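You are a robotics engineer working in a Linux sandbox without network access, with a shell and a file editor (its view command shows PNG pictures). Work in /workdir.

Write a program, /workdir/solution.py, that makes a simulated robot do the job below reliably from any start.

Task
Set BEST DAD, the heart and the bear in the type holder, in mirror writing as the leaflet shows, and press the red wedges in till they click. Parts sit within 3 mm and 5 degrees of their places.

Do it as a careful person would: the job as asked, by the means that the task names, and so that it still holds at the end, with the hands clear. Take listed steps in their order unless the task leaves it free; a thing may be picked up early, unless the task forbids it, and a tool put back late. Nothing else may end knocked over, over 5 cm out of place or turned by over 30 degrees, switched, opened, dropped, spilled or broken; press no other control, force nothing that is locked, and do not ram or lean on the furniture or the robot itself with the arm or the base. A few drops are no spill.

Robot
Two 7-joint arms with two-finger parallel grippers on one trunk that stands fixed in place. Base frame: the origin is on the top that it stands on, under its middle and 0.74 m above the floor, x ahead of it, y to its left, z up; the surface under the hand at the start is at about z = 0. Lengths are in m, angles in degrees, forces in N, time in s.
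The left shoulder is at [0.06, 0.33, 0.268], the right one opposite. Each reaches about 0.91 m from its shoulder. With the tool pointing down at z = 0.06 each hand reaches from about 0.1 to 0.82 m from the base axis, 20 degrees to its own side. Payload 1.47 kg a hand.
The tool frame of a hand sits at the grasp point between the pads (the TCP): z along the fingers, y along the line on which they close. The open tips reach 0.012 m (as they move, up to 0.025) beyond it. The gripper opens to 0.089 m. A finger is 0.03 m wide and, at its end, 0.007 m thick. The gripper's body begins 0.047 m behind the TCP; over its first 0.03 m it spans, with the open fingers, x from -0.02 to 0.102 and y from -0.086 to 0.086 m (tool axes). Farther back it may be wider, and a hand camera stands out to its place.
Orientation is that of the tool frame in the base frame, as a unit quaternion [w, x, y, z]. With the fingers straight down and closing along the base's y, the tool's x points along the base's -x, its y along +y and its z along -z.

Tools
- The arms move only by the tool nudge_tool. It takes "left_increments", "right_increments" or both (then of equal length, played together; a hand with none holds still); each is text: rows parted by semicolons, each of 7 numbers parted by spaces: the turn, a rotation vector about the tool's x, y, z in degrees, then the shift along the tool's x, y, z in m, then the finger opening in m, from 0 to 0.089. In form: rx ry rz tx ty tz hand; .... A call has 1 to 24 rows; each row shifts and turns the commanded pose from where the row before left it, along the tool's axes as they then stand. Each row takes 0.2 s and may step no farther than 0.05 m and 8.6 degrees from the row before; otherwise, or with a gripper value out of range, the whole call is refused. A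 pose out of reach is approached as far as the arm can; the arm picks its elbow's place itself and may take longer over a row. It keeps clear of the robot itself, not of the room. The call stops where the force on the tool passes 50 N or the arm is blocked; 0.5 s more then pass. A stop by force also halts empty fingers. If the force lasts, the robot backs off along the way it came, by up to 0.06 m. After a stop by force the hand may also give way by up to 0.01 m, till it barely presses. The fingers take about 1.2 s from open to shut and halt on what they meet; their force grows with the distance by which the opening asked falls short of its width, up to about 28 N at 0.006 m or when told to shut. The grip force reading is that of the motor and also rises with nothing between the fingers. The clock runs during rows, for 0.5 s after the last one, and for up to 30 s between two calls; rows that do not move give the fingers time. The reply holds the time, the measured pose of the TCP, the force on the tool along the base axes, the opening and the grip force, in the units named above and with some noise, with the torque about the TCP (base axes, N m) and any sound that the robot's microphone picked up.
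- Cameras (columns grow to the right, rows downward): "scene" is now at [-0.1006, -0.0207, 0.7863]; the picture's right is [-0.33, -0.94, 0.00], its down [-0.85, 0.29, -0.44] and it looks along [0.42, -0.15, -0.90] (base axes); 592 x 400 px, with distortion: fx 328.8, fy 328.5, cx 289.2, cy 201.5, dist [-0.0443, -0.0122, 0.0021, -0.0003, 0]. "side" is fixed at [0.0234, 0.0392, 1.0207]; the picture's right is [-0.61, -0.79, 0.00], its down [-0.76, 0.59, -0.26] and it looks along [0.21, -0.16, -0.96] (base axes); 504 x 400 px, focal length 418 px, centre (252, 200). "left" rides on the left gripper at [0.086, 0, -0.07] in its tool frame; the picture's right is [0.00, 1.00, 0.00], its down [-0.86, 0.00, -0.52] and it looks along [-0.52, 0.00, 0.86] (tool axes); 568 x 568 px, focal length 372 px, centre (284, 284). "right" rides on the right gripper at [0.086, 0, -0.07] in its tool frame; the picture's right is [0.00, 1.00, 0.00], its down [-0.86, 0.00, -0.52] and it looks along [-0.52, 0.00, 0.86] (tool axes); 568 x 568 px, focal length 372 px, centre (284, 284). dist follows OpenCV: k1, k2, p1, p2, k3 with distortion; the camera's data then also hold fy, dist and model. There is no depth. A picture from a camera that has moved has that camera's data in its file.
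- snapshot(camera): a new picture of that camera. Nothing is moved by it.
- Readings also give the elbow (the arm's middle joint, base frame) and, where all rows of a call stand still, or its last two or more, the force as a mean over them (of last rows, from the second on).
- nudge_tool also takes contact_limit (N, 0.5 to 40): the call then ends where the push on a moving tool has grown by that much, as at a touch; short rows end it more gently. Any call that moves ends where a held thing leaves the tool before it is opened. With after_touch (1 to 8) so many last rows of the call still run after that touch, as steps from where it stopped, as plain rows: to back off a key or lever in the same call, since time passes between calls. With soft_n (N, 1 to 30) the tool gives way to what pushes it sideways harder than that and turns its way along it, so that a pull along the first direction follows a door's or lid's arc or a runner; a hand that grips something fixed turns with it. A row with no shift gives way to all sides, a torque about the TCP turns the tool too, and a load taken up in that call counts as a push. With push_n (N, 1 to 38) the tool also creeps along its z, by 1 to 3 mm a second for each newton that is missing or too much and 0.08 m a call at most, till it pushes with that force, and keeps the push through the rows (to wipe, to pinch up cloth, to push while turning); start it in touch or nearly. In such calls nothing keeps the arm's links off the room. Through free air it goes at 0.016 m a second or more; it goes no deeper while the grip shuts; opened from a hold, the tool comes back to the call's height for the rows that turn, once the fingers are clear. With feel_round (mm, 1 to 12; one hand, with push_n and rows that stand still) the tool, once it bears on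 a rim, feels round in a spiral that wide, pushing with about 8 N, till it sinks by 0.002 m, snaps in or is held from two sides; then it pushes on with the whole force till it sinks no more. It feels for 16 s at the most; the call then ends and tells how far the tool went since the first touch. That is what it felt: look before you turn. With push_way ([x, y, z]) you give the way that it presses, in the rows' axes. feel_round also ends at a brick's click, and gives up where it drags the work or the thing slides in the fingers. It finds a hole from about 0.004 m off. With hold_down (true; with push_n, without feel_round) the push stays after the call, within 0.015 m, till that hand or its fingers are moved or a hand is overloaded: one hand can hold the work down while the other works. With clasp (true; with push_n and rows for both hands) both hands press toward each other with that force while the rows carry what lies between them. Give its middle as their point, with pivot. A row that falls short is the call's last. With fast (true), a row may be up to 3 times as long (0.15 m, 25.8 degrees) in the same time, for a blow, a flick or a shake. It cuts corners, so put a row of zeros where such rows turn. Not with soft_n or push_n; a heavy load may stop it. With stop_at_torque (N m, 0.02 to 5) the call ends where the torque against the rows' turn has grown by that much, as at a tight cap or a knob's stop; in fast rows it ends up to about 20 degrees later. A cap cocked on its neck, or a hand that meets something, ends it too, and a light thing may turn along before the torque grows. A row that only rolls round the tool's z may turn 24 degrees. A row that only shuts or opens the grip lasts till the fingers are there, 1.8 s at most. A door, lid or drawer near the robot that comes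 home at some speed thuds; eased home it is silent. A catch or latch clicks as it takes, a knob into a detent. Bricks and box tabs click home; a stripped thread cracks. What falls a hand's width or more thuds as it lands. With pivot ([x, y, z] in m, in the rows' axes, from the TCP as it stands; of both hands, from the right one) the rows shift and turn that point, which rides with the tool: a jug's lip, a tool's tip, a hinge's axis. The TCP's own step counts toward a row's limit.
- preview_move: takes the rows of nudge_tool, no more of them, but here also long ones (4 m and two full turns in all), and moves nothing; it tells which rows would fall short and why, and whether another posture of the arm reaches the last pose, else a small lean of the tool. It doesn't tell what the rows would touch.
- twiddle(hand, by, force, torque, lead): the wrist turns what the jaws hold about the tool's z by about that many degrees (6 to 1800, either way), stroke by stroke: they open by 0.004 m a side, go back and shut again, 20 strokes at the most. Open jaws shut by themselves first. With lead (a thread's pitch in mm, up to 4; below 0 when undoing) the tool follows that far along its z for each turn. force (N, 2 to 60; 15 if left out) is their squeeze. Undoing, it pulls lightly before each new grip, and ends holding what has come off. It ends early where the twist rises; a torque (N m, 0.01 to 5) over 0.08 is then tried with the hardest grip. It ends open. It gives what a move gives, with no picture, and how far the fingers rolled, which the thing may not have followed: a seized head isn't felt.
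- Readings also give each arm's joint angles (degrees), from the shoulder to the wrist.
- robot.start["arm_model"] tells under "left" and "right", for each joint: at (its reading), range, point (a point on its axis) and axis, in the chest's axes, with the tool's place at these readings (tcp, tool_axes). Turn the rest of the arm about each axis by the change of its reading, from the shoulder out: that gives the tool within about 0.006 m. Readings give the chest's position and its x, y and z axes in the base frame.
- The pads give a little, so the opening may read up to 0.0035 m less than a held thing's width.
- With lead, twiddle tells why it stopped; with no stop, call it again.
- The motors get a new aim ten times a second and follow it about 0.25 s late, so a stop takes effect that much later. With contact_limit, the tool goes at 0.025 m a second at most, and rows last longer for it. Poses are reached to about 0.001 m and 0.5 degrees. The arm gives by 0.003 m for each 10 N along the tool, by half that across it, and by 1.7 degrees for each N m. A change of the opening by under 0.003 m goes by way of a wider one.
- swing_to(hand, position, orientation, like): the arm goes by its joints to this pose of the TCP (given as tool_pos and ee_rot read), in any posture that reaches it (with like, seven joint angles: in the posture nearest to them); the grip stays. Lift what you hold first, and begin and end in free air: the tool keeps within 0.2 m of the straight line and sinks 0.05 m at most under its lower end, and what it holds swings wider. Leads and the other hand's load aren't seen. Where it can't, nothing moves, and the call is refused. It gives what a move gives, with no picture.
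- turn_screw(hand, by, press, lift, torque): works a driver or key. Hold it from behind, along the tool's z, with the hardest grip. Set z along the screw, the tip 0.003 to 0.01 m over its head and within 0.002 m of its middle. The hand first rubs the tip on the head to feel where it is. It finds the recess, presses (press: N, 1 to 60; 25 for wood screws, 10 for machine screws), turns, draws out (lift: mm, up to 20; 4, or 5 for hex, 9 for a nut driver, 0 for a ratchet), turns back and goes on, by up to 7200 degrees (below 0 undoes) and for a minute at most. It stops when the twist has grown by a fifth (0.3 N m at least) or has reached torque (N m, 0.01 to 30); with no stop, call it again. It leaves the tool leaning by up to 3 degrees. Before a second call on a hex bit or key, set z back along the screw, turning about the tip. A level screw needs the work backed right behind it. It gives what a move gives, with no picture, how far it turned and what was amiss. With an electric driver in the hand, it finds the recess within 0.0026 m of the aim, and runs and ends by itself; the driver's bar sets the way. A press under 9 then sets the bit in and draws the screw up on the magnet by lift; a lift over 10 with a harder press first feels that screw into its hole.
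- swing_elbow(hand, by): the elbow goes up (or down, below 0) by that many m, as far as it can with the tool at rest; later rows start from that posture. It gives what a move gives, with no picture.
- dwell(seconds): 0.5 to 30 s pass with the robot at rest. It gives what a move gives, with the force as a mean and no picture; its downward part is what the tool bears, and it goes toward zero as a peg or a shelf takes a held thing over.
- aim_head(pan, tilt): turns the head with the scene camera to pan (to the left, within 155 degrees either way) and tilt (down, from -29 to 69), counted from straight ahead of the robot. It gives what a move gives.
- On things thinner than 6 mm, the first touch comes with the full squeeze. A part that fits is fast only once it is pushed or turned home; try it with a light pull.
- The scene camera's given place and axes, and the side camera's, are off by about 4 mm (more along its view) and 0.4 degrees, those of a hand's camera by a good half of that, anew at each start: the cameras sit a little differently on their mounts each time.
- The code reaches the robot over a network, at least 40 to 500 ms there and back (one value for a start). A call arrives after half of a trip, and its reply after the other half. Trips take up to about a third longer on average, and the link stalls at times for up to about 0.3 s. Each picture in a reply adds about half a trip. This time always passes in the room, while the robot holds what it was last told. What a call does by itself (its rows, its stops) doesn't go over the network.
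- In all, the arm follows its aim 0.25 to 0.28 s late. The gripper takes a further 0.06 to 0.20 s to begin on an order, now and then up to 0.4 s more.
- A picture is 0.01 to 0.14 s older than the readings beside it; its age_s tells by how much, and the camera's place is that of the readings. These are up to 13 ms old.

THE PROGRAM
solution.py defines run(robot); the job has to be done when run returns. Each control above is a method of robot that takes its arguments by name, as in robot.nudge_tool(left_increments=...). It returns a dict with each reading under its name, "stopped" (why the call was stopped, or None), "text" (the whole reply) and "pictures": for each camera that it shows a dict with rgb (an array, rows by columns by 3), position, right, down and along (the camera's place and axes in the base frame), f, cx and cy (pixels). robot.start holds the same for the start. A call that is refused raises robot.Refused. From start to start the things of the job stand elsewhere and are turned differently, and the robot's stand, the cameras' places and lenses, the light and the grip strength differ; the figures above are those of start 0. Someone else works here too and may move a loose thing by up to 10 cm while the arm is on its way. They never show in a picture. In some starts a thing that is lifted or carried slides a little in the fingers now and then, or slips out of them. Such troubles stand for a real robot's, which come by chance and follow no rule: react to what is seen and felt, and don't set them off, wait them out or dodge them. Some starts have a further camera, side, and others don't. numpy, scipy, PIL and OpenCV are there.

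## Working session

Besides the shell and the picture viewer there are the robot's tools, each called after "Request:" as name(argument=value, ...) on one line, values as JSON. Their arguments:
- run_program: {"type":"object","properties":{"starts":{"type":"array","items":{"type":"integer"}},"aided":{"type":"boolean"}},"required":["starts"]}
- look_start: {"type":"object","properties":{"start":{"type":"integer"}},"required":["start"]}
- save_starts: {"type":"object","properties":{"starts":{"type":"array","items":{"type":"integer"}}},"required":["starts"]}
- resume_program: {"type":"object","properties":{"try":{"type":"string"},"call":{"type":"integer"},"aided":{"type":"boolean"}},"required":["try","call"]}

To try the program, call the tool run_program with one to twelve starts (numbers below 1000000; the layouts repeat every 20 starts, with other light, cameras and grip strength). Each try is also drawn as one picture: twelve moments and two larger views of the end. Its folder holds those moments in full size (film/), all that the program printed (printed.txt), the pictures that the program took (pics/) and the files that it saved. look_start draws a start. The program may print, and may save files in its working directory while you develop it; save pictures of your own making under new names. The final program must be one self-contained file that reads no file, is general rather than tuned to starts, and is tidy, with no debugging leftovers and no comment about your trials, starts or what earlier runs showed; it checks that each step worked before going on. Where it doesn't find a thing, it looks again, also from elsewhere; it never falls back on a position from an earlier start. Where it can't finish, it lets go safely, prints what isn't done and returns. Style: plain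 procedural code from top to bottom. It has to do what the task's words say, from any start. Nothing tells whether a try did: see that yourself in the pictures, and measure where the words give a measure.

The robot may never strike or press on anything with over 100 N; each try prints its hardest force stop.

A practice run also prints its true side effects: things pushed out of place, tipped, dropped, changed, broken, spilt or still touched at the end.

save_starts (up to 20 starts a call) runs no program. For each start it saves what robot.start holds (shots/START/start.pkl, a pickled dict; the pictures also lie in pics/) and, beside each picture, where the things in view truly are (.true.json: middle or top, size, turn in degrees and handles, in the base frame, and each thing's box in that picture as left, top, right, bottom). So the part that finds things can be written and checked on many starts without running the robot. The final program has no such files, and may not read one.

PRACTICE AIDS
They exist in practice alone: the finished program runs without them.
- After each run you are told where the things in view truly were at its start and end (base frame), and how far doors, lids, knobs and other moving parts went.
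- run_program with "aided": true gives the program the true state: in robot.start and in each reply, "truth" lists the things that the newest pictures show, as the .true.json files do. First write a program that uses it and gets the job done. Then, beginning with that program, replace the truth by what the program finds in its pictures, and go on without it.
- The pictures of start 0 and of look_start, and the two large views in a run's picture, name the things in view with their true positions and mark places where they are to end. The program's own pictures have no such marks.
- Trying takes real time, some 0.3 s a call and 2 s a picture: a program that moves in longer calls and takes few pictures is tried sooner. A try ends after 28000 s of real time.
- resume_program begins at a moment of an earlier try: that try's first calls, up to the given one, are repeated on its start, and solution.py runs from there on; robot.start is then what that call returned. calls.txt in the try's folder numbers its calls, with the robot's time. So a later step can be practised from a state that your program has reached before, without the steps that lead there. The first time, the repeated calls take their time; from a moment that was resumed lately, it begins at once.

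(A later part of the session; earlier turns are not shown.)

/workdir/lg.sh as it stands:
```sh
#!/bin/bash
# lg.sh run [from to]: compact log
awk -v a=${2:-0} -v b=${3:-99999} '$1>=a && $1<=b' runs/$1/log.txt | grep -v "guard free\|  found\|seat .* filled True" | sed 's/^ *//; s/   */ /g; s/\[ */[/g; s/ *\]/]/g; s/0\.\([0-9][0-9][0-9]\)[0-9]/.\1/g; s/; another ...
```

View /workdir/runs/028_start97/film.png

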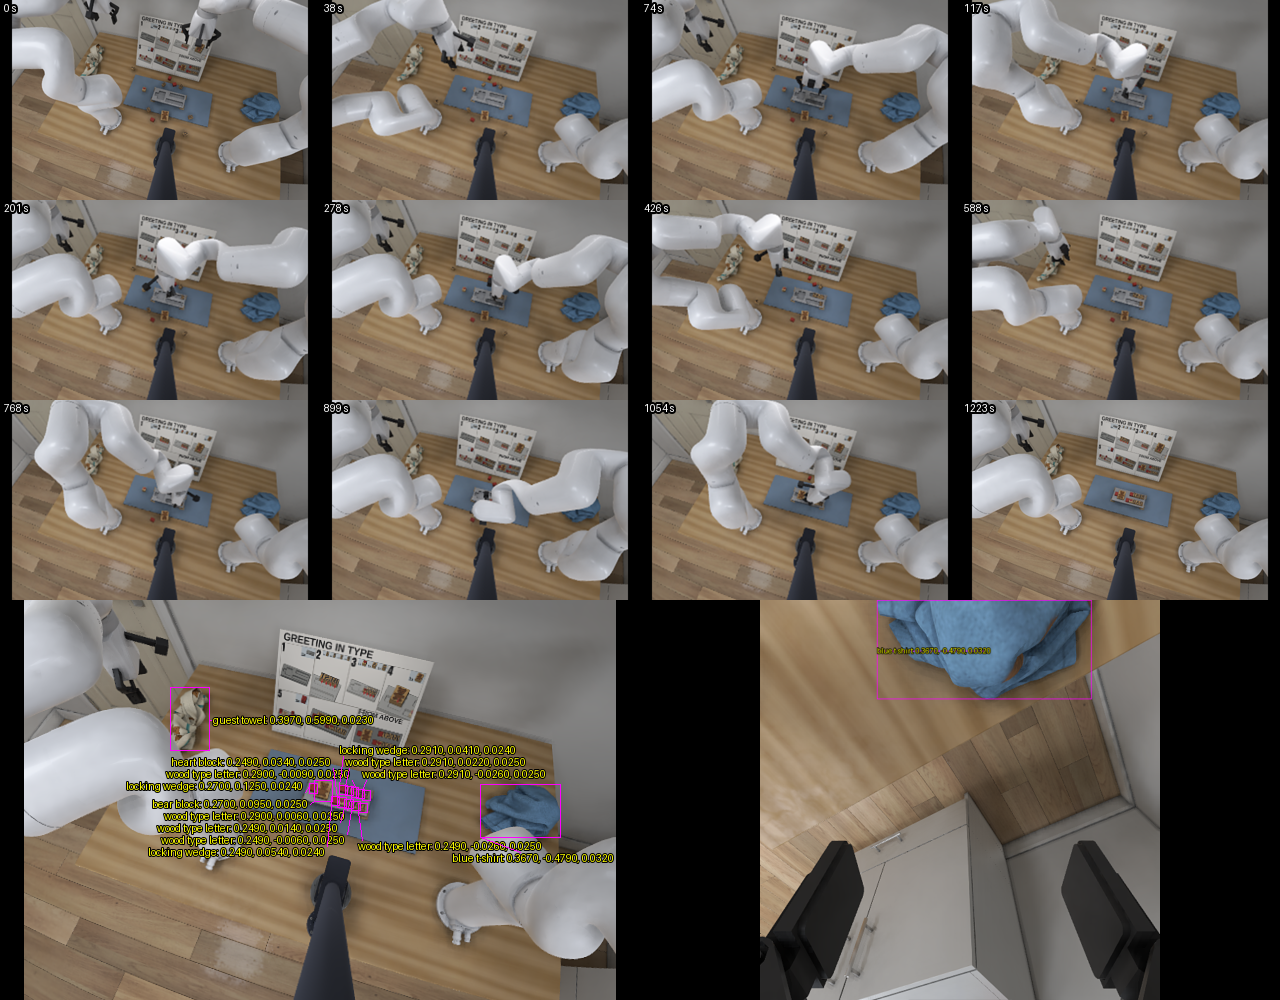

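```bash
cd /workdir && ./lg.sh 028_start97 400 475 | cut -c1-260; echo ...; ./lg.sh 028_start97 660 760 | cut -c1-260
```

```text
400.1 pick True (.085 -.093 .038 | -127 0 0) open 0.029 w .021 in hand [12. 0. 27.6]
404.7 hold True pic 29 [0.2 -0.1 0.][0. 0. -0.] free [-0.8 -0.1 1.5][0.1 -0.6 0.1] holder [-0.6 0.2] -89.63 sh [0.71 0.75 0.87]
414.8 guard STOP off [0.2 1. 3.8] F [0.3, -0.7, 0.4] w .021 
414.8 lowered True height 0.8
422.7 advance A left A +z0 (.164 .330 .011) yaw -16.7 sc 145 sh 0.58 lead 74
433.2 read pic 31 1 A +z0 (.165 .330 .010) yaw -16.1 sc 79 sh 0.68 lead 25
435.3 ! nudge_tool left heard None | stopped stopped in row 4 (left hand): the arm was blocked (arm near the robot's body); the commanded pose is now the measured one | w .034 F [0.5, 0.1, -
435.3 no travel left (.173 .327 .079 | 164 -27 -0) (.164 .331 .042 | 164 -28 0)
440.3 unreachable left (.164 .331 .042 | 164 -28 0) row 1: meets the robot's body; short by 0.01 m and 1.0 degrees; no clear posture reaches the last pose from here) of 2
440.3 unreachable left (.164 .331 .042 | 164 -28 0) row 2: meets the robot's body; short by 0.01 m and 0.0 degrees; no clear posture reaches the last pose from here) of 3
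440.3 unreachable left (.164 .331 .042 | 164 -28 0) row 2: meets the robot's body; short by 0.009 m and 1.0 degrees; no clear posture reaches the last pose from here) of 3
440.3 no travel left (.330 .240 .159 | 164 0 -0) (.164 .331 .042 | 164 -28 0)
444.8 unreachable left (.164 .331 .042 | 164 -28 0) row 1: meets the robot's body; short by 0.01 m and 1.0 degrees; no clear posture reaches the last pose from here) of 2
444.8 unreachable left (.164 .331 .042 | 164 -28 0) row 2: meets the robot's body; short by 0.01 m and 0.0 degrees; no clear posture reaches the last pose from here) of 3
444.8 unreachable left (.164 .331 .042 | 164 -28 0) row 2: meets the robot's body; short by 0.009 m and 1.0 degrees; no clear posture reaches the last pose from here) of 3
444.8 no travel left (.330 .240 .160 | 164 0 -0) (.164 .331 .042 | 164 -28 0)
449.2 unreachable left (.173 .328 .042 | 164 -36 0) row 2: meets the robot's body; short by 0.025 m and 0.0 degrees AP of 2
449.2 unreachable left (.173 .328 .042 | 164 -36 0) row 3: meets the robot's body; short by 0.026 m and 0.0 degrees AP of 3
449.2 unreachable left (.173 .328 .042 | 164 -36 0) row 4: meets the robot's body; short by 0.026 m and 0.0 degrees AP of 4
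449.2 no travel left (.330 .240 .159 | 164 0 -0) (.173 .328 .042 | 164 -36 0)
455.4 unreachable left (.170 .349 .032 | -106 -40 0) row 1: meets the robot's body; short by 0.006 m and 1.0 degrees; no clear posture reaches the last pose from here) of 2
455.4 unreachable left (.170 .349 .032 | -106 -40 0) row 2: meets the robot's body; short by 0.006 m and 0.0 degrees; no clear posture reaches the last pose from here) of 3
455.4 unreachable left (.170 .349 .032 | -106 -40 0) row 2: meets the robot's body; short by 0.006 m and 1.0 degrees; no clear posture reaches the last pose from here) of 3
455.4 no travel left (.329 .440 .160 | -106 0 -0) (.170 .349 .032 | -106 -40 0)
460.1 unreachable left (.170 .349 .032 | -106 -40 0) row 1: meets the robot's body; short by 0.004 m and 1.0 degrees AP of 2
460.1 unreachable left (.170 .349 .032 | -106 -40 0) row 3: meets the robot's body; short by 0.042 m and 0.0 degrees AP of 3
460.1 unreachable left (.170 .349 .032 | -106 -40 0) row 2: meets the robot's body; short by 0.005 m and 1.0 degrees AP of 3
460.1 no travel left (.329 .440 .160 | -106 0 -0) (.170 .349 .032 | -106 -40 0)
460.1 advance -> None
460.1 advance A right A +z0 (.165 .330 .010) yaw -16.1 sc 79 sh 0.68 lead 25
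469.9 advance -> None
469.9 # look_again
...
664.9 advance A left A +z0 (.163 .330 .011) yaw -16.7 sc 145 sh 0.56 lead 51
699.1 read pic 53 1 A +z0 (.165 .330 .011) yaw -16.0 sc 81 sh 0.70 lead 24
701.0 ! nudge_tool left heard None | stopped stopped in row 4 (left hand): the arm was blocked (arm near the robot's body); the commanded pose is now the measured one | w .033 F [-0.1, 0.0, 
701.0 no travel left (.172 .327 .077 | 164 -28 0) (.164 .331 .042 | 164 -28 0)
705.9 unreachable left (.164 .331 .042 | 164 -28 0) row 1: meets the robot's body; short by 0.01 m and 1.0 degrees; no clear posture reaches the last pose from here) of 2
705.9 unreachable left (.164 .331 .042 | 164 -28 0) row 2: meets the robot's body; short by 0.01 m and 0.0 degrees; no clear posture reaches the last pose from here) of 3
705.9 unreachable left (.164 .331 .042 | 164 -28 0) row 2: meets the robot's body; short by 0.009 m and 1.0 degrees; no clear posture reaches the last pose from here) of 3
705.9 no travel left (.330 .240 .159 | 164 0 -0) (.164 .331 .042 | 164 -28 0)
710.2 unreachable left (.164 .331 .042 | 164 -28 0) row 1: meets the robot's body; short by 0.01 m and 1.0 degrees; no clear posture reaches the last pose from here) of 2
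710.2 unreachable left (.164 .331 .042 | 164 -28 0) row 2: meets the robot's body; short by 0.01 m and 0.0 degrees; no clear posture reaches the last pose from here) of 3
710.2 unreachable left (.164 .331 .042 | 164 -28 0) row 2: meets the robot's body; short by 0.009 m and 1.0 degrees; no clear posture reaches the last pose from here) of 3
710.2 no travel left (.330 .239 .159 | 164 0 -0) (.164 .331 .042 | 164 -28 0)
724.4 pick True (.173 .328 .042 | 164 -36 0) open 0.034 w 0.022 in hand [11.5 -0. 30.7]
733.2 guard STOP off [1.2 -1.2 7.4] F [0.2, 0.3, 0.9] w 0.022 
735.9 put_down (.321 -.127 .051 | 164 -36 -0) A +z0 (.313 -.126 .020) yaw -16.0 sc 0 sh 0.00 lead 0
735.9 advance A left A +z0 (.313 -.126 .020) yaw -16.0 sc 0 sh 0.00 lead 0
739.0 read pic 54 1 A +z0 (.312 -.125 .019) yaw -16.0 sc 89 sh 0.71 lead 35
750.9 pick True (.306 -.123 .047 | 164 0 0) open 0.034 w .021 in hand [7. 0. 27.6]
754.6 hold True pic 55 [-0.3 0.2 0.][-0. -0. -0.] free [0.4 0.2 0.9][-0.1 0. 0.1] holder [-0. 0.3] -89.54 sh [0.68 0.7 0.84]
```

```bash
cd /workdir && cat src/a_motion.py src/e_move.py
```

```text
"""Sets BEST DAD, the heart and the bear in the type holder in mirror writing, and locks them with the red wedges.

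The holder and the loose parts are found by matching edge models to the hand cameras' pictures. Each part is read from
close by, turned face up if need be, measured again in the fingers, lowered into its slot and checked there.
"""
from functools import lru_cache
from itertools import chain, dropwhile, islice, product

import cv2
import numpy as np
from numpy.lib.stride_tricks import sliding_window_view
from scipy.spatial.transform import Rotation

SIDES = {"left": 1, "right": -1}
SHOULDER = np.array([0.06, 0.33])
FINGERS_DOWN = np.diag([-1.0, 1.0, -1.0])
WIDE_OPEN = 0.089
FINGER_HALF_WIDTH = 0.015
BOARD_SIZE = np.array([0.49, 0.21, 0.009])
HOLDER_SIZE = np.array([0.186, 0.084, 0.0157])
HOLDER_TOP = BOARD_SIZE[2] + HOLDER_SIZE[2]
SLOT_DEPTH = 0.011
LEAFLET_SIZE = np.array([0.42, 0.193, 0.265])
LEAFLET_LEAN = np.radians(27)


# ---------------------------------------------------------------- poses

def turn(axis, degrees):
    return Rotation.from_euler(axis, degrees, degrees=True).as_matrix()


def make_pose(place, axes=np.eye(3)):
    pose = np.eye(4)
    pose[:3, :3], pose[:3, 3] = axes, place
    return pose


def inverse(pose):
    return make_pose(-pose[:3, 3] @ pose[:3, :3], pose[:3, :3].T)


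def transform(pose, points):
    return np.asarray(points) @ pose[:3, :3].T + pose[:3, 3]


def nudged(pose, step):
    """The pose after a shift (m) and a turn (rad) along its own axes."""
    return pose @ make_pose(step[:3], Rotation.from_rotvec(step[3:]).as_matrix())


def shifted(pose, shift):
    return make_pose(pose[:3, 3] + shift, pose[:3, :3])


def difference(first, second):
    """Distance (m) and angle (degrees) between two poses."""
    cosine = (np.trace(first[:3, :3].T @ second[:3, :3]) - 1) / 2
    return np.linalg.norm(first[:3, 3] - second[:3, 3]), np.degrees(np.arccos(np.clip(cosine, -1, 1)))


def heading(pose):
    return np.degrees(np.arctan2(pose[1, 0], pose[0, 0]))


def levelled(pose, height):
    return make_pose([*pose[:2, 3], height], turn("z", heading(pose)))


def tool_pose(place, yaw, pitch=0.0, roll=0.0):
    return make_pose(place, turn("z", yaw) @ FINGERS_DOWN @ turn("y", pitch) @ turn("x", roll))


def tool_angles(pose):
    yaw, pitch, roll = Rotation.from_matrix(pose[:3, :3] @ FINGERS_DOWN).as_euler("ZYX", degrees=True)
    return np.array([yaw, pitch, -roll])


def wrapped(degrees):
    return (degrees + 180) % 360 - 180


# ---------------------------------------------------------------- the hand and what is in its way

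def tip_reach(width):
    """How far the finger tips stand beyond the TCP at this opening."""
    return np.interp(width, [0, 0.015, 0.022, 0.03, 0.04, 0.06, 0.075, 0.089],
                     [0.0245, 0.0253, 0.0253, 0.025, 0.0241, 0.0211, 0.0175, 0.0122])


def finger_boxes(width):
    """Plate, back, knuckle and link of each finger as (low corner, high corner) in the tool frame."""
    tip, inner = tip_reach(width), width / 2
    shapes = [(FINGER_HALF_WIDTH, inner, inner + 0.007, tip - 0.039, tip),
              (0.010, inner + 0.007, inner + 0.012, tip - 0.039, tip - 0.006),
              (0.013, inner + 0.002, inner + 0.021, tip - 0.058, tip - 0.036),
              (0.013, inner + 0.002, 0.058 + 0.32 * width, -0.075, tip - 0.055)]
    return [(np.array([-x, min(s * y0, s * y1), z0]), np.array([x, max(s * y0, s * y1), z1]))
            for x, y0, y1, z0, z1 in shapes for s in (-1, 1)]


def box_points(low, high, spacing):
    """Points on the surface of a box."""
    counts = np.ceil((high - low) / spacing).astype(int) + 1
    index = np.indices(counts).reshape(3, -1).T
    outside = ((index == 0) | (index == counts - 1)).any(1)
    return low + index[outside] / (counts - 1) * (high - low)


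@lru_cache(maxsize=None)
def hand_points(width, spacing=0.0025):
    """Points all over the fingers, the gripper's body, its camera and the box opposite that, in the tool frame."""
    fingers = [box_points(low, high, spacing if high[2] > -0.005 else 0.013) for low, high in finger_boxes(width)]
    body = [((-0.027, -0.052, -0.09), (0.027, 0.052, -0.047)), ((-0.037, -0.052, -0.16), (0.037, 0.052, -0.09)),
            ((0.068, -0.014, -0.1), (0.11, 0.014, -0.062)), ((0.037, -0.006, -0.125), (0.075, 0.006, -0.085)),
            ((-0.06, -0.035, -0.121), (-0.037, 0.035, -0.081))]
    return np.vstack(fingers + [box_points(np.array(low), np.array(high), 0.018) for low, high in body])


def box_distance(points, pose, size):
    """Least distance of the points from a box; below 0 where one lies inside."""
    beyond = np.abs(pose[:3, :3].T @ (np.atleast_2d(points) - pose[:3, 3]).T) - size[:, None] / 2
    return min(beyond.max(0).min(), 0.0) or np.sqrt((np.maximum(beyond, 0) ** 2).sum(0).min())


def room_clearance(job, points):
    """Least distance of the points from the arms' columns, the head's stand and the leaflet."""
    x, y, z = points[:, 0], np.abs(points[:, 1]), points[:, 2]
    column, stand = np.hypot(x - SHOULDER[0], y - SHOULDER[1]), np.hypot(x, y)
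    gaps = [column - 0.054, np.maximum(column - 0.062, z - 0.015), stand - 0.024, np.maximum(stand - 0.051, z - 0.07),
            np.maximum.reduce([x - 0.07, y - 0.028, 0.07 - z, z - 0.11])]
    if job["leaflet"] is not None:
        x, y, z = transform(inverse(job["leaflet"]), points).T
        front = z * np.sin(LEAFLET_LEAN) - y * np.cos(LEAFLET_LEAN)
        beside, above, behind = np.abs(x) - LEAFLET_SIZE[0] / 2, z - LEAFLET_SIZE[2], y - LEAFLET_SIZE[1]
        gaps.append(np.maximum.reduce([front, beside, above, behind]) - 0.005)
    return np.min(gaps)


def hand_clearance(job, pose, points):
    """The same for a hand at this pose, with its wrist, and with its camera kept off the wide shoulders."""
    x, y, z = transform(pose, CAMERA_MOUNT[:3, 3])
    camera = max(np.hypot(x - SHOULDER[0], abs(y) - SHOULDER[1]) - 0.125, 0.16 - z)
    wrist = room_clearance(job, transform(pose, [[0, 0, -0.2], [0, 0, -0.25], [0, 0, -0.3]])) - 0.046
    return min(room_clearance(job, transform(pose, points)), wrist, camera)


# ---------------------------------------------------------------- moving a hand

TRAVEL_HEIGHT = 0.047
CEILING = 0.29  # the highest TCP at which the wrist stays well under the wall shelf
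UPPER_ARM, FOREARM = np.hypot(0.293, 0.0525), np.hypot(0.3425, 0.0775)


def command(job, name, **arguments):
    job["reply"] = getattr(job["robot"], name)(**arguments)
    job["clicks"] += any(word in str(job["reply"].get("heard")) for word in ("snap", "click"))
    return job["reply"]


def measured_pose(job, hand):
    w, x, y, z = job["reply"][hand["side"] + "_ee_rot"]
    return make_pose(job["reply"][hand["side"] + "_tool_pos"], Rotation.from_quat([x, y, z, w]).as_matrix())


def between(start, end, pace):
    """Poses after start up to end, at most pace and 8 degrees apart, with shorter steps at both ends."""
    angles, shift = tool_angles(start), end[:3, 3] - start[:3, 3]
    change = wrapped(tool_angles(end) - angles)
    count = int(np.ceil(max(np.linalg.norm(shift) / pace, np.abs(change).sum() / 8) - 1e-3))
    run = np.cumsum([0.4] + [1.0] * count + [0.4] if count else [1.0])
    return [tool_pose(start[:3, 3] + share * shift, *(angles + share * change)) for share in run / run[-1]]


def increments(hand, poses):
    rows = []
    for before, after in zip(poses, poses[1:]):
        step = inverse(before) @ after
        rows.append([*Rotation.from_matrix(step[:3, :3]).as_rotvec(degrees=True), *step[:3, 3], hand["width"]])
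    return {hand["side"] + "_increments": "; ".join(" ".join(f"{value:.6f}" for value in row) for row in rows)}


def rebase(job, hand, planned):
    """Go on from where the hand really is; a slight difference in its turn is only noise, and is left out."""
    pose = measured_pose(job, hand)
    hand["aim"] = pose if difference(pose, planned)[1] > 0.7 else make_pose(pose[:3, 3], planned[:3, :3])


def move(job, hand, poses, pace=0.045, rest=0, **options):
    """Move through the poses and stay for rest rows; tells whether nothing stopped the hand."""
    steps = [hand["aim"]]
    for pose in poses:
        steps += between(steps[-1], pose, pace)
    steps += steps[-1:] * rest
    hand["parked"] = False
    for first in range(0, len(steps) - 1, 24):
        reply = command(job, "nudge_tool", **increments(hand, steps[first:first + 25]), **options)
        if reply["stopped"] or "out of reach" in reply["text"] or "push_n" in options:
            rebase(job, hand, steps[-1])
            return False
    hand["aim"] = steps[-1]
    return True


def settle(job, hand, tolerance):
    """Correct till the readings bear the aim out, after a move that ended at rest."""
    pose = hand["aim"]
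    for _ in range(3):
        real = measured_pose(job, hand)
        if np.linalg.norm((real - pose)[:3, 3] * [1, 1, 0.4]) < tolerance and difference(real, pose)[1] < 0.7:
            break
        rebase(job, hand, pose)
        if not move(job, hand, [pose], pace=0.02, rest=2):
            return False
    return True


def set_opening(job, hand, width):
    hand["width"] = width
    move(job, hand, [], rest=2)


def outer_points(width, load):
    points = hand_points(width, 0.013)
    if load is None:
        return points
    half = SIZES[load["kind"]] / 2
    return np.vstack([points, transform(load["pose"], box_points(-half, half, 0.03))])


def raised(job, pose, points):
    """The pose lifted, if need be, till the points pass over everything that lies on the table."""
    tops = [part["pose"][2, 3] + half_height(part["kind"], part["pose"][:3, :3]) + 0.01 for part in job["parts"]]
    return shifted(pose, [0, 0, max(max([TRAVEL_HEIGHT] + tops) - transform(pose, points)[:, 2].min(), 0)])


def plain_posture(hand, pose):
    """The joint angles that reach the pose with the elbow straight up; the fifth is given without its sign."""
    sign, axis = SIDES[hand["side"]], pose[:3, 2]
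    flange = transform(pose, [0, 0, -0.247]) - [*hand["shoulder"], 0.268]
    forearm = flange * [1, 1, 0]
    for _ in range(4):
        outward = forearm - forearm @ axis * axis
        wrist = flange - 0.076 * outward / np.linalg.norm(outward)
        bearing, level, span = np.arctan2(wrist[1], wrist[0]), np.hypot(*wrist[:2]), np.linalg.norm(wrist)
        cosine = (UPPER_ARM ** 2 + span ** 2 - FOREARM ** 2) / (2 * UPPER_ARM * span)
        rise = np.arctan2(wrist[2], level) + np.arccos(min(max(cosine, -1), 1))
        slope = np.arctan2(wrist[2] - UPPER_ARM * np.sin(rise), level - UPPER_ARM * np.cos(rise)) - 0.2225
        forearm = np.array([np.cos(bearing) * np.cos(slope), np.sin(bearing) * np.cos(slope), np.sin(slope)])
    x, y, z = forearm @ pose[:3, :3]
    twist = np.arccos(np.clip((z * forearm[2] - axis[2]) / (np.hypot(x, y) * np.cos(slope)), -1, 1))
    return np.degrees([-sign * bearing, np.pi / 2 - 0.1773 - rise, 0, rise + 0.1773 - slope, twist,
                       np.arctan2(np.hypot(x, y), z), sign * np.arctan2(y, x)])


def posture_fits(hand, pose):
    """Whether the plain posture keeps clear of the joints' stops, of the stretched wrist and of the other shoulder."""
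    *_, elbow, twist, bend, roll = plain_posture(hand, pose)
    body, flange = transform(pose, [[0, 0, -0.05], [0, 0, -0.247]]) - [*hand["shoulder"] * [1, -1], 0]
    apart = np.hypot(*body[:2]) > 0.2 and np.hypot(*flange[:2]) > np.interp(flange[2], [0.32, 0.4], [0.205, 0.26])
    return apart and 50 < elbow < 178.5 and twist < 115 and bend > 15 and abs(roll) < 166


def steps_along(poses):
    return (pose for before, after in zip(poses, poses[1:]) for pose in between(before, after, 0.03))


def routes(job, hand, start, end, points):
    """Free ways between two poses, as lists of poses: straight if possible, else turning at a place in between.

    A load swings lower while the hand tilts, so each way is lifted by as much as it would dip.
    """
    first, last = raised(job, start, points), raised(job, end, points)
    angles = tool_angles(first)
    short = wrapped(tool_angles(last) - angles)
    grid = [np.array([x, y]) for x in (0.2, 0.27, 0.34, 0.41) for y in np.arange(-0.35, 0.36, 0.1)]
    stops = sorted(grid + [first[:2, 3], last[:2, 3]],
                   key=lambda stop: np.linalg.norm(stop - first[:2, 3]) + np.linalg.norm(stop - last[:2, 3]))
    margin = min(0.015, *(hand_clearance(job, pose, points) - 0.001 for pose in (start, first, last)))
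    leans = (1, 0) if np.abs([angles[1], angles[1] + short[1]]).max() > 5 else (1,)
    for stop, lean, change in product([None] + stops[:20], leans, (short, short - [np.copysign(360, short[0]), 0, 0])):
        begin, finish = (pose[:3, 3] if stop is None else np.append(stop, pose[2, 3]) for pose in (first, last))
        turning = [tool_pose(begin + share * (finish - begin), *(angles + share * change) * [1, lean, lean])
                   for share in np.linspace(0, 1, int(np.abs(change).max() / 120) + 2)]
        way = [first] + [raised(job, pose, points) for pose in turning] + [last]
        if all(posture_fits(hand, pose) and hand_clearance(job, pose, points) > margin
               for pose in dropwhile(lambda pose: not posture_fits(hand, pose), steps_along([start] + way))):
            dip = max(raised(job, pose, points)[2, 3] - pose[2, 3] for pose in steps_along(way))
            way = [shifted(pose, [0, 0, round(dip, 3)]) for pose in way] + [last]
            yield [pose for pose, before in zip(way, [start] + way) if not np.allclose(pose, before, atol=1e-5)]


def reachable(job, hand, poses):
    return "every row is in reach" in job["robot"].preview_move(**increments(hand, [hand["aim"]] + poses))["text"]


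def find_route(job, hand, end, width, load, before=()):
    """A way to above the end pose that the arm can follow, and on down to it, after going through the poses before."""
    start = before[-1] if before else hand["aim"]
    if not posture_fits(hand, end):
        return None
    for way in islice(routes(job, hand, start, end, outer_points(width, load)), 3):
        if reachable(job, hand, [*before, *way, end]):
            return way
    return None


def travel(job, hand, end, width):
    """Go to the pose, or to above it where it is low, with this finger opening."""
    way = find_route(job, hand, end, width, hand["load"])
    if way is None:
        return False
    hand["width"] = width
    return move(job, hand, way, rest=3)


def lift(job, hand):
    return move(job, hand, [raised(job, hand["aim"], outer_points(hand["width"], hand["load"]))], pace=0.02)


def station(job, hand, pose):
    """The place in free air nearest to the pose where this arm has room to change its posture."""
    ring = np.array([[0.14 * np.cos(angle), 0.14 * np.sin(angle), 0] for angle in np.arange(12) * np.pi / 6])
    height = CEILING if job["leaflet"] is None else np.clip(pose[2, 3], 0.16, CEILING)
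    places = [np.array([x, y, height]) for x in np.arange(0.21, 0.34, 0.04) for y in np.arange(-0.56, 0.57, 0.04)]
    for place in sorted(places, key=lambda place: np.linalg.norm(place - pose[:3, 3])):
        own, other = (np.linalg.norm(place[:2] - hand["shoulder"] * [1, sign]) for sign in (1, -1))
        if 0.28 < own < 0.6 and other > 0.3 and room_clearance(job, place + ring) > 0:
            return place
    raise RuntimeError(f"the {hand['side']} arm has no room")


def bearing_of(hand, place):
    return np.degrees(np.arctan2(place[1] - hand["shoulder"][1], place[0] - hand["shoulder"][0]))


def swing(job, hand, place, yaw):
    """Change to the plain posture at the place, with the fingers down and as near this yaw as the wrist allows."""
    middle = bearing_of(hand, place) + 180
    pose = tool_pose(place, middle + np.clip(wrapped(yaw - middle), -145, 145))
    x, y, z, w = Rotation.from_matrix(pose[:3, :3]).as_quat().tolist()
    try:
        command(job, "swing_to", hand=hand["side"], position=place.tolist(), orientation=[w, x, y, z],
                like=plain_posture(hand, pose).tolist())
    except job["robot"].Refused:
        return
    command(job, "dwell", seconds=0.5)
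    rebase(job, hand, pose)


def unwind(job, hand, yaw):
    """Go to the nearest station, rising first if the arm can, and take the plain posture there."""
    lift(job, hand)
    aim, place = hand["aim"], station(job, hand, hand["aim"])
    corners = ([*aim[:2, 3], max(aim[2, 3], 0.16)], [*place[:2], aim[2, 3]])
    ways = [[make_pose(stop, aim[:3, :3]) for stop in (corner, place)] for corner in corners]
    move(job, hand, next((way for way in ways if reachable(job, hand, way)), ways[0]), rest=1)
    if hand["aim"][2, 3] < 0.14:
        raise RuntimeError(f"the {hand['side']} arm can't rise")
    swing(job, hand, place, yaw)


def fly(job, hand, end, width=WIDE_OPEN):
    """Travel with an empty hand; as rows let the elbow wander, take the plain posture again near the end."""
    joints = np.array(job["reply"][hand["side"] + "_joint angles"])
    distance, angle = difference(hand["aim"], end)
    plain = np.abs(joints - plain_posture(hand, hand["aim"]))[[0, 2, 3, 5, 6]].max() < 25
    if plain and distance < 0.2 and angle < 100 and travel(job, hand, end, width):
        return True
    place, yaw = station(job, hand, end), tool_angles(end)[0]
    for _ in range(2):
        roll = wrapped(tool_angles(hand["aim"])[0] - bearing_of(hand, hand["aim"][:3, 3]) - 180)
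        if travel(job, hand, tool_pose(place, bearing_of(hand, place) + 180 + np.clip(roll, -130, 130)), width):
            swing(job, hand, place, yaw)
            break
        unwind(job, hand, yaw)
    return travel(job, hand, end, width)


def park(job, hand):
    sign = SIDES[hand["side"]]
    if not (hand["parked"] or fly(job, hand, tool_pose([0.29, 0.56 * sign, CEILING], 120 * sign))):
        raise RuntimeError(f"the {hand['side']} arm is blocked")
    hand["parked"] = True


def take_turn(job, hand):
    """Only one hand works at a time; the other one waits at its side."""
    for other in job["hands"].values():
        if other is not hand:
            park(job, other)


def look(job, hand):
    """A picture from the camera of a hand at rest, placed by that hand's readings."""
    side = hand["side"]
    picture = job["robot"].snapshot(camera=side)["pictures"][side]
    picture = {**picture, "position": transform(measured_pose(job, hand), CAMERA_MOUNT[:3, 3])}
    return {**make_view(picture, hand["mount"], job["reply"][side + "_width"]), "side": side}
```

```bash
cd /workdir && cat src/f_plan.py devlog.py
```

```text
# ---------------------------------------------------------------- the places in the holder

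POCKETS = [(-0.001, 0.085, 0.021, ["B", "E", "S", "T", "wedge"]),  # left end, right end, middle line and parts
           (-0.014, 0.085, -0.021, ["D", "A", "D", "heart", "wedge"]),
           (-0.066, -0.0249, 0.0, ["bear"]),
           (-0.0845, -0.065, 0.0, ["wedge"])]
WIDEST_GAP = 0.003  # between a part and its right-hand neighbour while it is lowered


def list_seats():
    """Mirror writing runs from the right end of a row to the left; the wedges come last."""
    seats = []
    for left, right, ahead, kinds in POCKETS:
        for kind in kinds:
            width, _, height = SIZES[kind]
            right -= width + 0.0001
            seats.append({"kind": kind, "pose": make_pose([right + width / 2, ahead, height / 2 - SLOT_DEPTH]),
                          "gap": min((right - left) / 2, WIDEST_GAP), "row": ahead, "used": False,
                          "filled": False, "clicked": False})
    return sorted(seats, key=lambda seat: seat["kind"] == "wedge")


def seated_parts(job):
    return [{"kind": seat["kind"], "pose": job["holder"] @ seat["pose"]} for seat in job["seats"] if seat["filled"]]


# ---------------------------------------------------------------- choosing grips

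FINGER_SETBACK = 0.0025


def obstacles(job, part):
    """Boxes round everything on the table but this part."""
    parts = [other for other in job["parts"] if other is not part] + seated_parts(job)
    foot = levelled(job["holder"], BOARD_SIZE[2])
    return [(job["board"], BOARD_SIZE), (foot, HOLDER_SIZE * [1, 1, 2]), (foot, HOLDER_SIZE + [0.016, 0.016, 0.0])] + [
        (other["pose"], SIZES[other["kind"]] + [0, 0, 2 * RELIEF]) for other in parts]


def clearance(job, tool, width, part):
    """How far the hand stays from everything but the part; the leaflet and the columns count 3 mm nearer."""
    points = transform(tool, hand_points(round(width, 3)))
    low = points[points[:, 2] < max(points[:, 2].min() + 0.001, 0.046)]
    middle = low.mean(0)
    extent = np.linalg.norm(low - middle, axis=1).max() + 0.01
    gaps = [box_distance(low, pose, size) for pose, size in obstacles(job, part)
            if np.linalg.norm(pose[:3, 3] - middle) < extent + np.linalg.norm(size) / 2]
    return min(hand_clearance(job, tool, hand_points(round(width, 3))) - 0.003, low[:, 2].min(), *gaps)


def worth_trying(job, hand, tool):
    """Whether the arm can take this pose and hasn't failed twice at about the same one."""
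    gaps = (difference(tool, failure) for failure in job["failures"])
    return posture_fits(hand, tool) and sum(distance < 0.004 and angle < 8 for distance, angle in gaps) < 2


def finger_ends(half, upright, turns):
    """Where the finger tips may end on a box with these half sizes, as (aside, height, pitch, pitch after, merit).

    Without turns they come from above, also set off to one side or leaning; with turns they cut across one edge so far
    that they stay clear of the table both before and after a quarter turn.
    """
    def tip_line(pitch):
        return FINGER_HALF_WIDTH * np.cos(np.radians(pitch)), FINGER_HALF_WIDTH * abs(np.sin(np.radians(pitch)))

    def across_edge(pitch):
        return np.sign(pitch) * (0.003 + tip_line(pitch)[0] - half[0]), 0.003 + tip_line(pitch)[1] - half[2], pitch

    if turns is not None:
        return [(*across_edge(pitch), pitch - 90 * np.sign(pitch), 0.0) for pitch in turns]
    deep = 0.013 - half[2] if upright else half[2] - 0.009
    flush = FINGER_HALF_WIDTH + FINGER_SETBACK - min(half[0], 0.012)
    straight = [(aside, height, 0, 0, deep - height - 0.1 * abs(aside)) for height in (deep, half[2] - 0.0055)
                for aside in (0, flush, -flush, flush + 0.004, -flush - 0.004)]
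    leaning = [(shift - np.sign(pitch) * tip_line(pitch)[0], deep + tip_line(pitch)[1], pitch, pitch, merit)
               for pitch, shift, merit in ((28, 0, -0.006), (-28, 0, -0.008), (-36, -0.006, -0.013))]
    return straight + leaning + [(*across_edge(pitch), pitch, -0.012) for pitch in (-40, 42, 58)]


def grips(job, hand, part, turning):
    """Free grips on the part, best first; if turning, such that a quarter turn brings its face up."""
    found = []
    for axes in sorted(SQUARE_TURNS, key=lambda axes: -part["pose"][2, :3] @ axes[:, 2])[:4]:
        half = SIZES[part["kind"]] @ np.abs(axes) / 2
        turns = [pitch for pitch in (60, -30) if axes[2, 0] == np.sign(pitch) or axes[2, 2] < 0] if turning else None
        for aside, height, pitch, pitch_after, merit in finger_ends(half, face_up(part), turns):
            tips = part["pose"] @ make_pose([0, 0, 0], axes) @ tool_pose([aside, 0, height], 0, pitch)
            tool = nudged(tips, [0, 0, -tip_reach(2 * half[1]), 0, 0, 0])
            load = {"kind": part["kind"], "pose": inverse(tool) @ part["pose"], "span": 2 * half[1],
                    "least": 2 * half[1] - 0.002}
            merit -= abs(wrapped(tool_angles(tool)[0] - tool_angles(hand["aim"])[0])) * 5e-6
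            if not worth_trying(job, hand, tool) or clearance(job, tool, load["span"], part) < 0.0015:
                continue
            for play in (0.006, 0.0035):
                width = load["span"] + 2 * play
                room = clearance(job, tool, width, part)
                if room > 0.0015:
                    found.append({"tool": tool, "width": width, "load": load, "pitch_after": pitch_after,
                                  "merit": merit + min(room, 0.005) + 0.5 * play})
                if room > 0.004:
                    break
    return sorted(found, key=lambda grip: -grip["merit"])


def loose_grips(job, hand, part):
    """Grips from straight above, best first, on a part that lies askew or deep; it may turn as the fingers shut."""
    half, found = SIZES[part["kind"]] / 2, []
    surface = transform(part["pose"], box_points(-half, half, 0.0015))
    for yaw, aside, depth in product(range(0, 360, 15), (0, 0.008, -0.008, 0.014, -0.014), np.arange(3, 20, 2) / 1000):
        tips = nudged(tool_pose([*part["pose"][:2, 3], surface[:, 2].max() - depth], yaw), [aside, 0, 0, 0, 0, 0])
        local = transform(inverse(tips), surface)
        local = local[np.abs(local[:, 0]) < FINGER_HALF_WIDTH]
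        caught, deeper = local[local[:, 2] < -0.001], local[local[:, 2] < 0.002]
        if len(caught) < 10:
            continue
        low, high = caught[:, 1].min(), caught[:, 1].max()
        first, second = (caught[np.abs(caught[:, 1] - end) < 0.0015].mean(0) for end in (low, high))
        skew = np.linalg.norm((second - first)[::2]) / max(high - low, 0.001)
        span, bulge = high - low, max(low - deeper[:, 1].min(), deeper[:, 1].max() - high)
        if not 0.013 < span < 0.07 or skew > 0.6 or bulge > 0.0016:
            continue
        tool = nudged(tips, [0, (low + high) / 2, -tip_reach(span), 0, 0, 0])
        load = {"kind": part["kind"], "pose": inverse(tool) @ part["pose"], "span": span, "least": 0.014}
        for width in (span + 0.008, span + 0.004) if worth_trying(job, hand, tool) else ():
            room = min(clearance(job, tool, opening, part) for opening in (width, span, span - 0.006))
            if room > 0.0006:
                merit = min(room, 0.003) + 0.4 * depth - 0.02 * skew - 0.1 * abs(aside) + 0.3 * (width - span)
                found.append({"tool": tool, "width": width, "load": load, "pitch_after": 0, "merit": merit})
                break
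    yield from sorted(found, key=lambda grip: -grip["merit"])


def entry_pose(job, seat, load, depth=0.0):
    """The tool pose that holds the load in its seat, at the seat's gap from the right-hand neighbour."""
    return nudged(job["holder"] @ seat["pose"], [-seat["gap"], 0, -depth, 0, 0, 0]) @ inverse(load["pose"])


def seat_clearance(job, seat, load, part):
    tool = job["holder"] @ seat["pose"] @ inverse(load["pose"])
    return min(clearance(job, tool, width, part) for width in (load["span"], load["span"] + 0.007))


def setting_grips(job, hand, part, seat):
    """Grips with which the part can go straight into its seat, the fingers lying along the row."""
    for grip in grips(job, hand, part, False):
        for spin in (0, 180) if part["kind"] == "wedge" else (0,):
            load = {**grip["load"], "pose": grip["load"]["pose"] @ make_pose([0, 0, 0], turn("z", spin))}
            if (abs(load["pose"][1, 1]) > 0.9 and worth_trying(job, hand, entry_pose(job, seat, load))
                    and seat_clearance(job, seat, load, part) > 0.0005):
                yield {**grip, "load": load}


def free_spots(job, hand, part):
    """Level places in easy reach where the part would have most room round it, and where nothing has failed yet."""
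    radius = np.linalg.norm(SIZES[part["kind"]][:2]) / 2
    spots = []
    for right in np.arange(-0.33, 0.331, 0.022):
        for ahead in np.arange(-0.2, 0.11, 0.022):
            beyond = (np.abs([right, ahead]) - BOARD_SIZE[:2] / 2).max()
            spot = np.append(transform(job["board"], [right, ahead, 0])[:2], BOARD_SIZE[2] * (beyond < 0))
            room = min(room_clearance(job, spot[None]) - 0.03,
                       *(box_distance(spot, pose, size) for pose, size in obstacles(job, part)[1:]))
            if not -radius - 0.006 < beyond < radius + 0.02 and room > radius + 0.008:
                own, other = (np.linalg.norm(spot[:2] - hand["shoulder"] * [1, sign]) for sign in (1, -1))
                strain = max(abs(own - 0.42) - 0.1, 0) + max(0.33 - other, 0)
                cost = 0.05 * np.linalg.norm(spot - part["pose"][:3, 3]) + 0.7 * strain + 0.1 * abs(right)
                spots.append((cost - min(room, 0.07), spot))
    chosen = []
    for _, spot in sorted(spots, key=lambda entry: entry[0]):
        untried = all(np.linalg.norm(spot[:2] - failure[:2, 3]) > 0.015 for failure in job["failures"])
        if untried and all(np.linalg.norm(spot - other) > 0.04 for other in chosen):
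            chosen.append(spot)
    return chosen[:6]


def landings(job, hand, part, grip):
    """Tool poses that put the gripped part down flat on a free spot."""
    for spot in free_spots(job, hand, part):
        for change in sorted(range(-150, 181, 30), key=abs):
            tool = tool_pose(spot, tool_angles(grip["tool"])[0] + change, grip["pitch_after"])
            lying = tool @ grip["load"]["pose"]
            tool = shifted(tool, spot - lying[:3, 3] + [0, 0, half_height(part["kind"], lying[:3, :3])])
            if posture_fits(hand, tool) and clearance(job, tool, grip["width"], part) > 0.0025:
                yield tool


def can_carry(job, hand, grip, end):
    return any(routes(job, hand, grip["tool"], end, outer_points(grip["load"]["span"], grip["load"])))


def line_up(job, hand, grip, ends):
    """Bring the hand over the grip; gives the first of the end poses to which the arm can carry the part from there."""
    for number, end in enumerate(end for end in ends if can_carry(job, hand, grip, end)):
        if number == 0 and not fly(job, hand, grip["tool"], grip["width"]):
            break
        if find_route(job, hand, end, grip["load"]["span"], grip["load"], [grip["tool"]]) is not None:
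            return end
    return None


def room_to_turn(job, part):
    """Turning a part over lays the hand low, so it is only done near the board, away from other things on the table."""
    return abs(transform(inverse(job["board"]), part["pose"][:3, 3])[0]) < 0.3


def would_serve(job, hand, part, pose, seat):
    """Whether this hand could do the next step with the part lying at this pose."""
    moved = {**part, "pose": pose}
    then = {**job, "parts": [moved if other is part else other for other in job["parts"]]}
    if not face_up(moved):
        return room_to_turn(job, moved) and any(can_carry(then, hand, grip, tool)
                                                for grip in grips(then, hand, moved, True)[:2]
                                                for tool in islice(landings(then, hand, moved, grip), 3))
    return any(can_carry(then, hand, grip, entry_pose(then, seat, grip["load"]))
               for grip in islice(setting_grips(then, hand, moved, seat), 2))


def plan_shift(job, hand, part, turning, seat=None):
    """A grip and a landing that turn the part over by a quarter, or else just bring it to a better place."""
    square = [] if askew(part) else grips(job, hand, part, turning)[:6]
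    hands = sorted(job["hands"].values(), key=lambda other: other is not hand)
    for grip in chain(square, () if turning or seat and square else islice(loose_grips(job, hand, part), 6)):
        useful = (tool for tool in islice(landings(job, hand, part, grip), 30) if not (seat and square)
                  or any(would_serve(job, taker, part, tool @ grip["load"]["pose"], seat) for taker in hands))
        tool = line_up(job, hand, grip, islice(useful, 6))
        if tool is not None:
            return grip, tool
    return None


# ================= development logging (not part of the final program)
import pickle as _pk, time as _tm, traceback as _tb
_J = {}
_LOG = open("log.txt", "w")
def _log(*a):
    j = _J.get("job")
    print("%6.1f" % (j["reply"]["time"] if j else 0), *a, file=_LOG, flush=True)
def _rest(p):
    z = p[2, :3]; k = np.abs(z).argmax()
    return ("+" if z[k] > 0 else "-") + "xyz"[k] + "%d" % np.degrees(np.arccos(min(1, abs(z[k]))))
def _part(p):
    if not isinstance(p, dict): return str(p)
    return "%s %s (%.4f %.4f %.4f) yaw %.1f sc %.0f sh %.2f lead %.0f" % (p["kind"], _rest(p["pose"]), *p["pose"][:3, 3], heading(p["pose"]), p.get("score", 0), p.get("share", 0), p.get("lead", 0))
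def _tool(p):
    return "(%.4f %.4f %.4f | %.0f %.0f %.0f)" % (*p[:3, 3], *tool_angles(p))
def _wrap(name, after=None, before=None):
    f = globals()[name]
    def g(*a, **k):
        if before: before(*a, **k)
        t = _tm.process_time(); r = f(*a, **k); _J["cpu_" + name] = _J.get("cpu_" + name, 0) + _tm.process_time() - t
        if after: after(r, *a, **k)
        return r
    globals()[name] = g
def _cmd(r, job, name, **k):
    _J["job"] = job; _J["n"] = _J.get("n", 0) + 1
    side = k.get("hand") or k.get("camera") or ("left" if "left_increments" in k else "right")
    for line in r["text"].split("\n"):
        if "leant" in line or "slid" in line or "left the" in line: _log("   !!", line)
    if r.get("heard") or r["stopped"] and "contact_limit" not in k or "out of reach" in r["text"] or "push_n" in k:
        _log("   !", name, side, "heard", r.get("heard"), "| stopped", (r["stopped"] or "")[:150], "| w", r[side + "_width"], "F", r[side + "_force"], r["text"][:260].replace("\n", " / ") if "out of reach" in r["text"] or "push_n" in k else "")
    _J["side"] = side
def _mv(r, job, hand, poses, **k):
    if "contact_limit" in k and not (r and k.get("rest")):
        s = hand["side"]; e = (measured_pose(job, hand)[:3, 3] - poses[-1][:3, 3]) * 1000
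        _log("     guard", "free" if r else "STOP", "off", np.round(e, 1), "F", job["reply"][s + "_force"], "w", job["reply"][s + "_width"], "" if r or "as much as was asked" in (job["reply"]["stopped"] or "") else (job["reply"]["stopped"] or "reach")[:90])
def _d(a, b):
    d = inverse(a) @ b
    return "%s%s" % (np.round(d[:3, 3] * 1000, 1), np.round(Rotation.from_matrix(d[:3, :3]).as_rotvec(degrees=True), 1))
def _hold(r, job, hand):
    _log("   hold", r, "pic", _J["pic"], _d(_J["load0"], hand["load"]["pose"]), "free", _J["slid"], "holder", np.round((job["holder"] - _J["h0"])[:2, 3] * 1000, 1), "%.2f" % heading(job["holder"]), "sh", np.round(_J["ms"][-3:], 2))
_wrap("slid_pose", lambda r, view, kind, expected: _J.update(slid=_d(expected, r)))
_wrap("settle", lambda r, job, hand, tol: _log("     settle", r, _J["s0"], "->", "%.1f" % (1000 * difference(measured_pose(job, hand), hand["aim"])[0]), "calls", _J["n"] - _J["n0"]) if _J["n"] - _J["n0"] > 2 or _J["s0"][0] > 3.5 or _J["s0"][1] > 0.7 else None,
      lambda job, hand, tol: _J.update(n0=_J["n"], s0=np.round(np.array(difference(measured_pose(job, hand), hand["aim"])) * [1000, 1], 1)))
_wrap("fit_pose", lambda r, v, m, p, *a, **k: _J.update(fit=(p, r[0])))
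def _reach(r, job, hand, poses):
    _J["prev"] = _J.get("prev", 0) + 1
    if not r: _log("     unreachable", hand["side"], _tool(poses[-1]), job["robot"].preview_move(**increments(hand, [hand["aim"]] + poses))["text"][:170].split("(", 1)[-1], "of", len(poses))
def _view(r, picture, mount, width):
    job = _J["job"]; _J["pic"] = _J.get("pic", 0) + 1
    side = min(SIDES, key=lambda s: np.linalg.norm(np.array(job["reply"][s + "_tool_pos"]) - r["tool"][:3, 3]))
    _pk.dump(({x: y for x, y in job.items() if x not in ("robot", "reply")}, side, picture, {x: y for x, y in job["reply"].items() if x != "pictures"}), open("s%03d.pkl" % _J["pic"], "wb"))
_wrap("make_view", _view)
def _sw(r, job, hand, place, yaw):
    q = np.array(job["reply"][hand["side"] + "_joint angles"]); e = np.abs(q - plain_posture(hand, hand["aim"])).max()
    if e > 12 or np.abs(q - _J["q0"])[:6].max() > 70: _log("     swing", hand["side"], _tool(hand["aim"]), np.round(_J["q0"]).astype(int), np.round(q).astype(int), "off plain %.0f" % e)
_wrap("swing", _sw, lambda job, hand, place, yaw: _J.update(q0=np.array(job["reply"][hand["side"] + "_joint angles"])))
_J["ms"] = []
_wrap("command", _cmd); _wrap("move", _mv); _wrap("reachable", _reach)
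_wrap("match_score", lambda r, *a: _J.update(ms=_J["ms"][-20:] + [r[1]]))
_wrap("measure_hold", _hold, lambda job, hand: _J.update(load0=hand["load"]["pose"], h0=job["holder"]))
_wrap("read_part", lambda r, job, views, place, reach, *a: _log("   read pic", _J["pic"], len(views), _part(r)) if a[1] > 12 else None)
_wrap("find_parts", lambda r, job, v: [_log("  found", _part(p)) for p in job["parts"]])
_wrap("find_furnishings", lambda r, job, v: _log("furnishings", len(v), *["%s %s %.1f" % (k, np.round(job[k][:2, 3], 4), heading(job[k])) for k in ("board", "leaflet")]))
_wrap("find_holder", lambda r, job, v, *a: _log("furnishings holder", r is not None, len(v), np.round(_J["ms"][-9:], 2)), lambda *a: _J.update(ms=[]))
_wrap("calibrate", lambda r, job, hand: _log("calibrated", hand["side"], len(r), np.round(hand["mount"] * 1000, 1), "share %.2f" % _J["ms"][-1], np.round(job["holder"][:2, 3], 4)))
_wrap("set_in", lambda r, job, hand, seat: _log("seat", seat["kind"], "filled", r and seat["filled"], "clicked", seat["clicked"]))
_wrap("review_seats", lambda r, job: _log("review", len(r), "".join(s["kind"][0] if s["filled"] else "." for s in job["seats"]), np.round(job["holder"][:2, 3], 4)))
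_wrap("clear_away", lambda r, *a: _log(" clear ->", r), lambda job, hand, part: _log(" clear_away", hand["side"], _part(part)))
_wrap("read_askew", lambda r, job, views, place, o: _log("   askew pic", _J["pic"], len(views), np.round(place, 3), _part(r)))
_wrap("advance", lambda r, *a: _log(" advance ->", r) if r is not True else None, lambda job, hand, part, seat: _log(" advance", seat["kind"], hand["side"], _part(part)))
_wrap("pick", lambda r, job, hand, part, grip: _log("  pick", r, _tool(grip["tool"]), "open %.3f" % grip["width"], "LOOSE" * bool(grip["load"]["least"] == 0.014 and grip["pitch_after"] == 0), "w", job["reply"][hand["side"] + "_width"], "in hand", np.round(grip["load"]["pose"][:3, 3] * 1000, 1)))
_wrap("put_down", lambda r, job, hand, tool: _log("  put_down", _tool(tool), _part(r)))
_wrap("lower_into_seat", lambda r, job, hand, seat: _log("  lowered", r, "height %.1f" % (1000 * height_in_seat(job, hand, seat))))
_wrap("sits_in_seat", lambda r, job, v, seat: _log("     sits", seat["kind"], r, "pic", _J["pic"], _d(*_J["fit"]), "%.2f" % _J["ms"][-1]) if not r or _J["ms"][-1] < 0.52 or difference(*_J["fit"])[0] > 0.0012 else None)
_wrap("travel", lambda r, job, hand, end, w: None if r else _log("     no travel", hand["side"], _tool(hand["aim"]), _tool(end)))
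for _n in ("look_again", "empty_hand", "press_wedge", "unwind"):
    _wrap(_n, None, lambda *a, _n=_n: _log("#", _n))
for _n in ("plan_shift", "grips", "find_route"): _wrap(_n)
def _traced(name):
    f = globals()[name]
    def g(*a):
        try: return f(*a)
        except Exception:
            _log(_tb.format_exc()); raise
    globals()[name] = g
for _n in ("get_bearings", "fill_seats"): _traced(_n)
_run = run
def run(robot):
    try: _run(robot)
    except Exception: _log(_tb.format_exc()); print(_tb.format_exc()[-600:])
    _log("end calls", _J.get("n"), "previews", _J.get("prev"), "pics", _J.get("pic"), "cpu %.0f" % _tm.process_time(), {k[4:]: round(v) for k, v in _J.items() if k[:4] == "cpu_" and v > 3})
```

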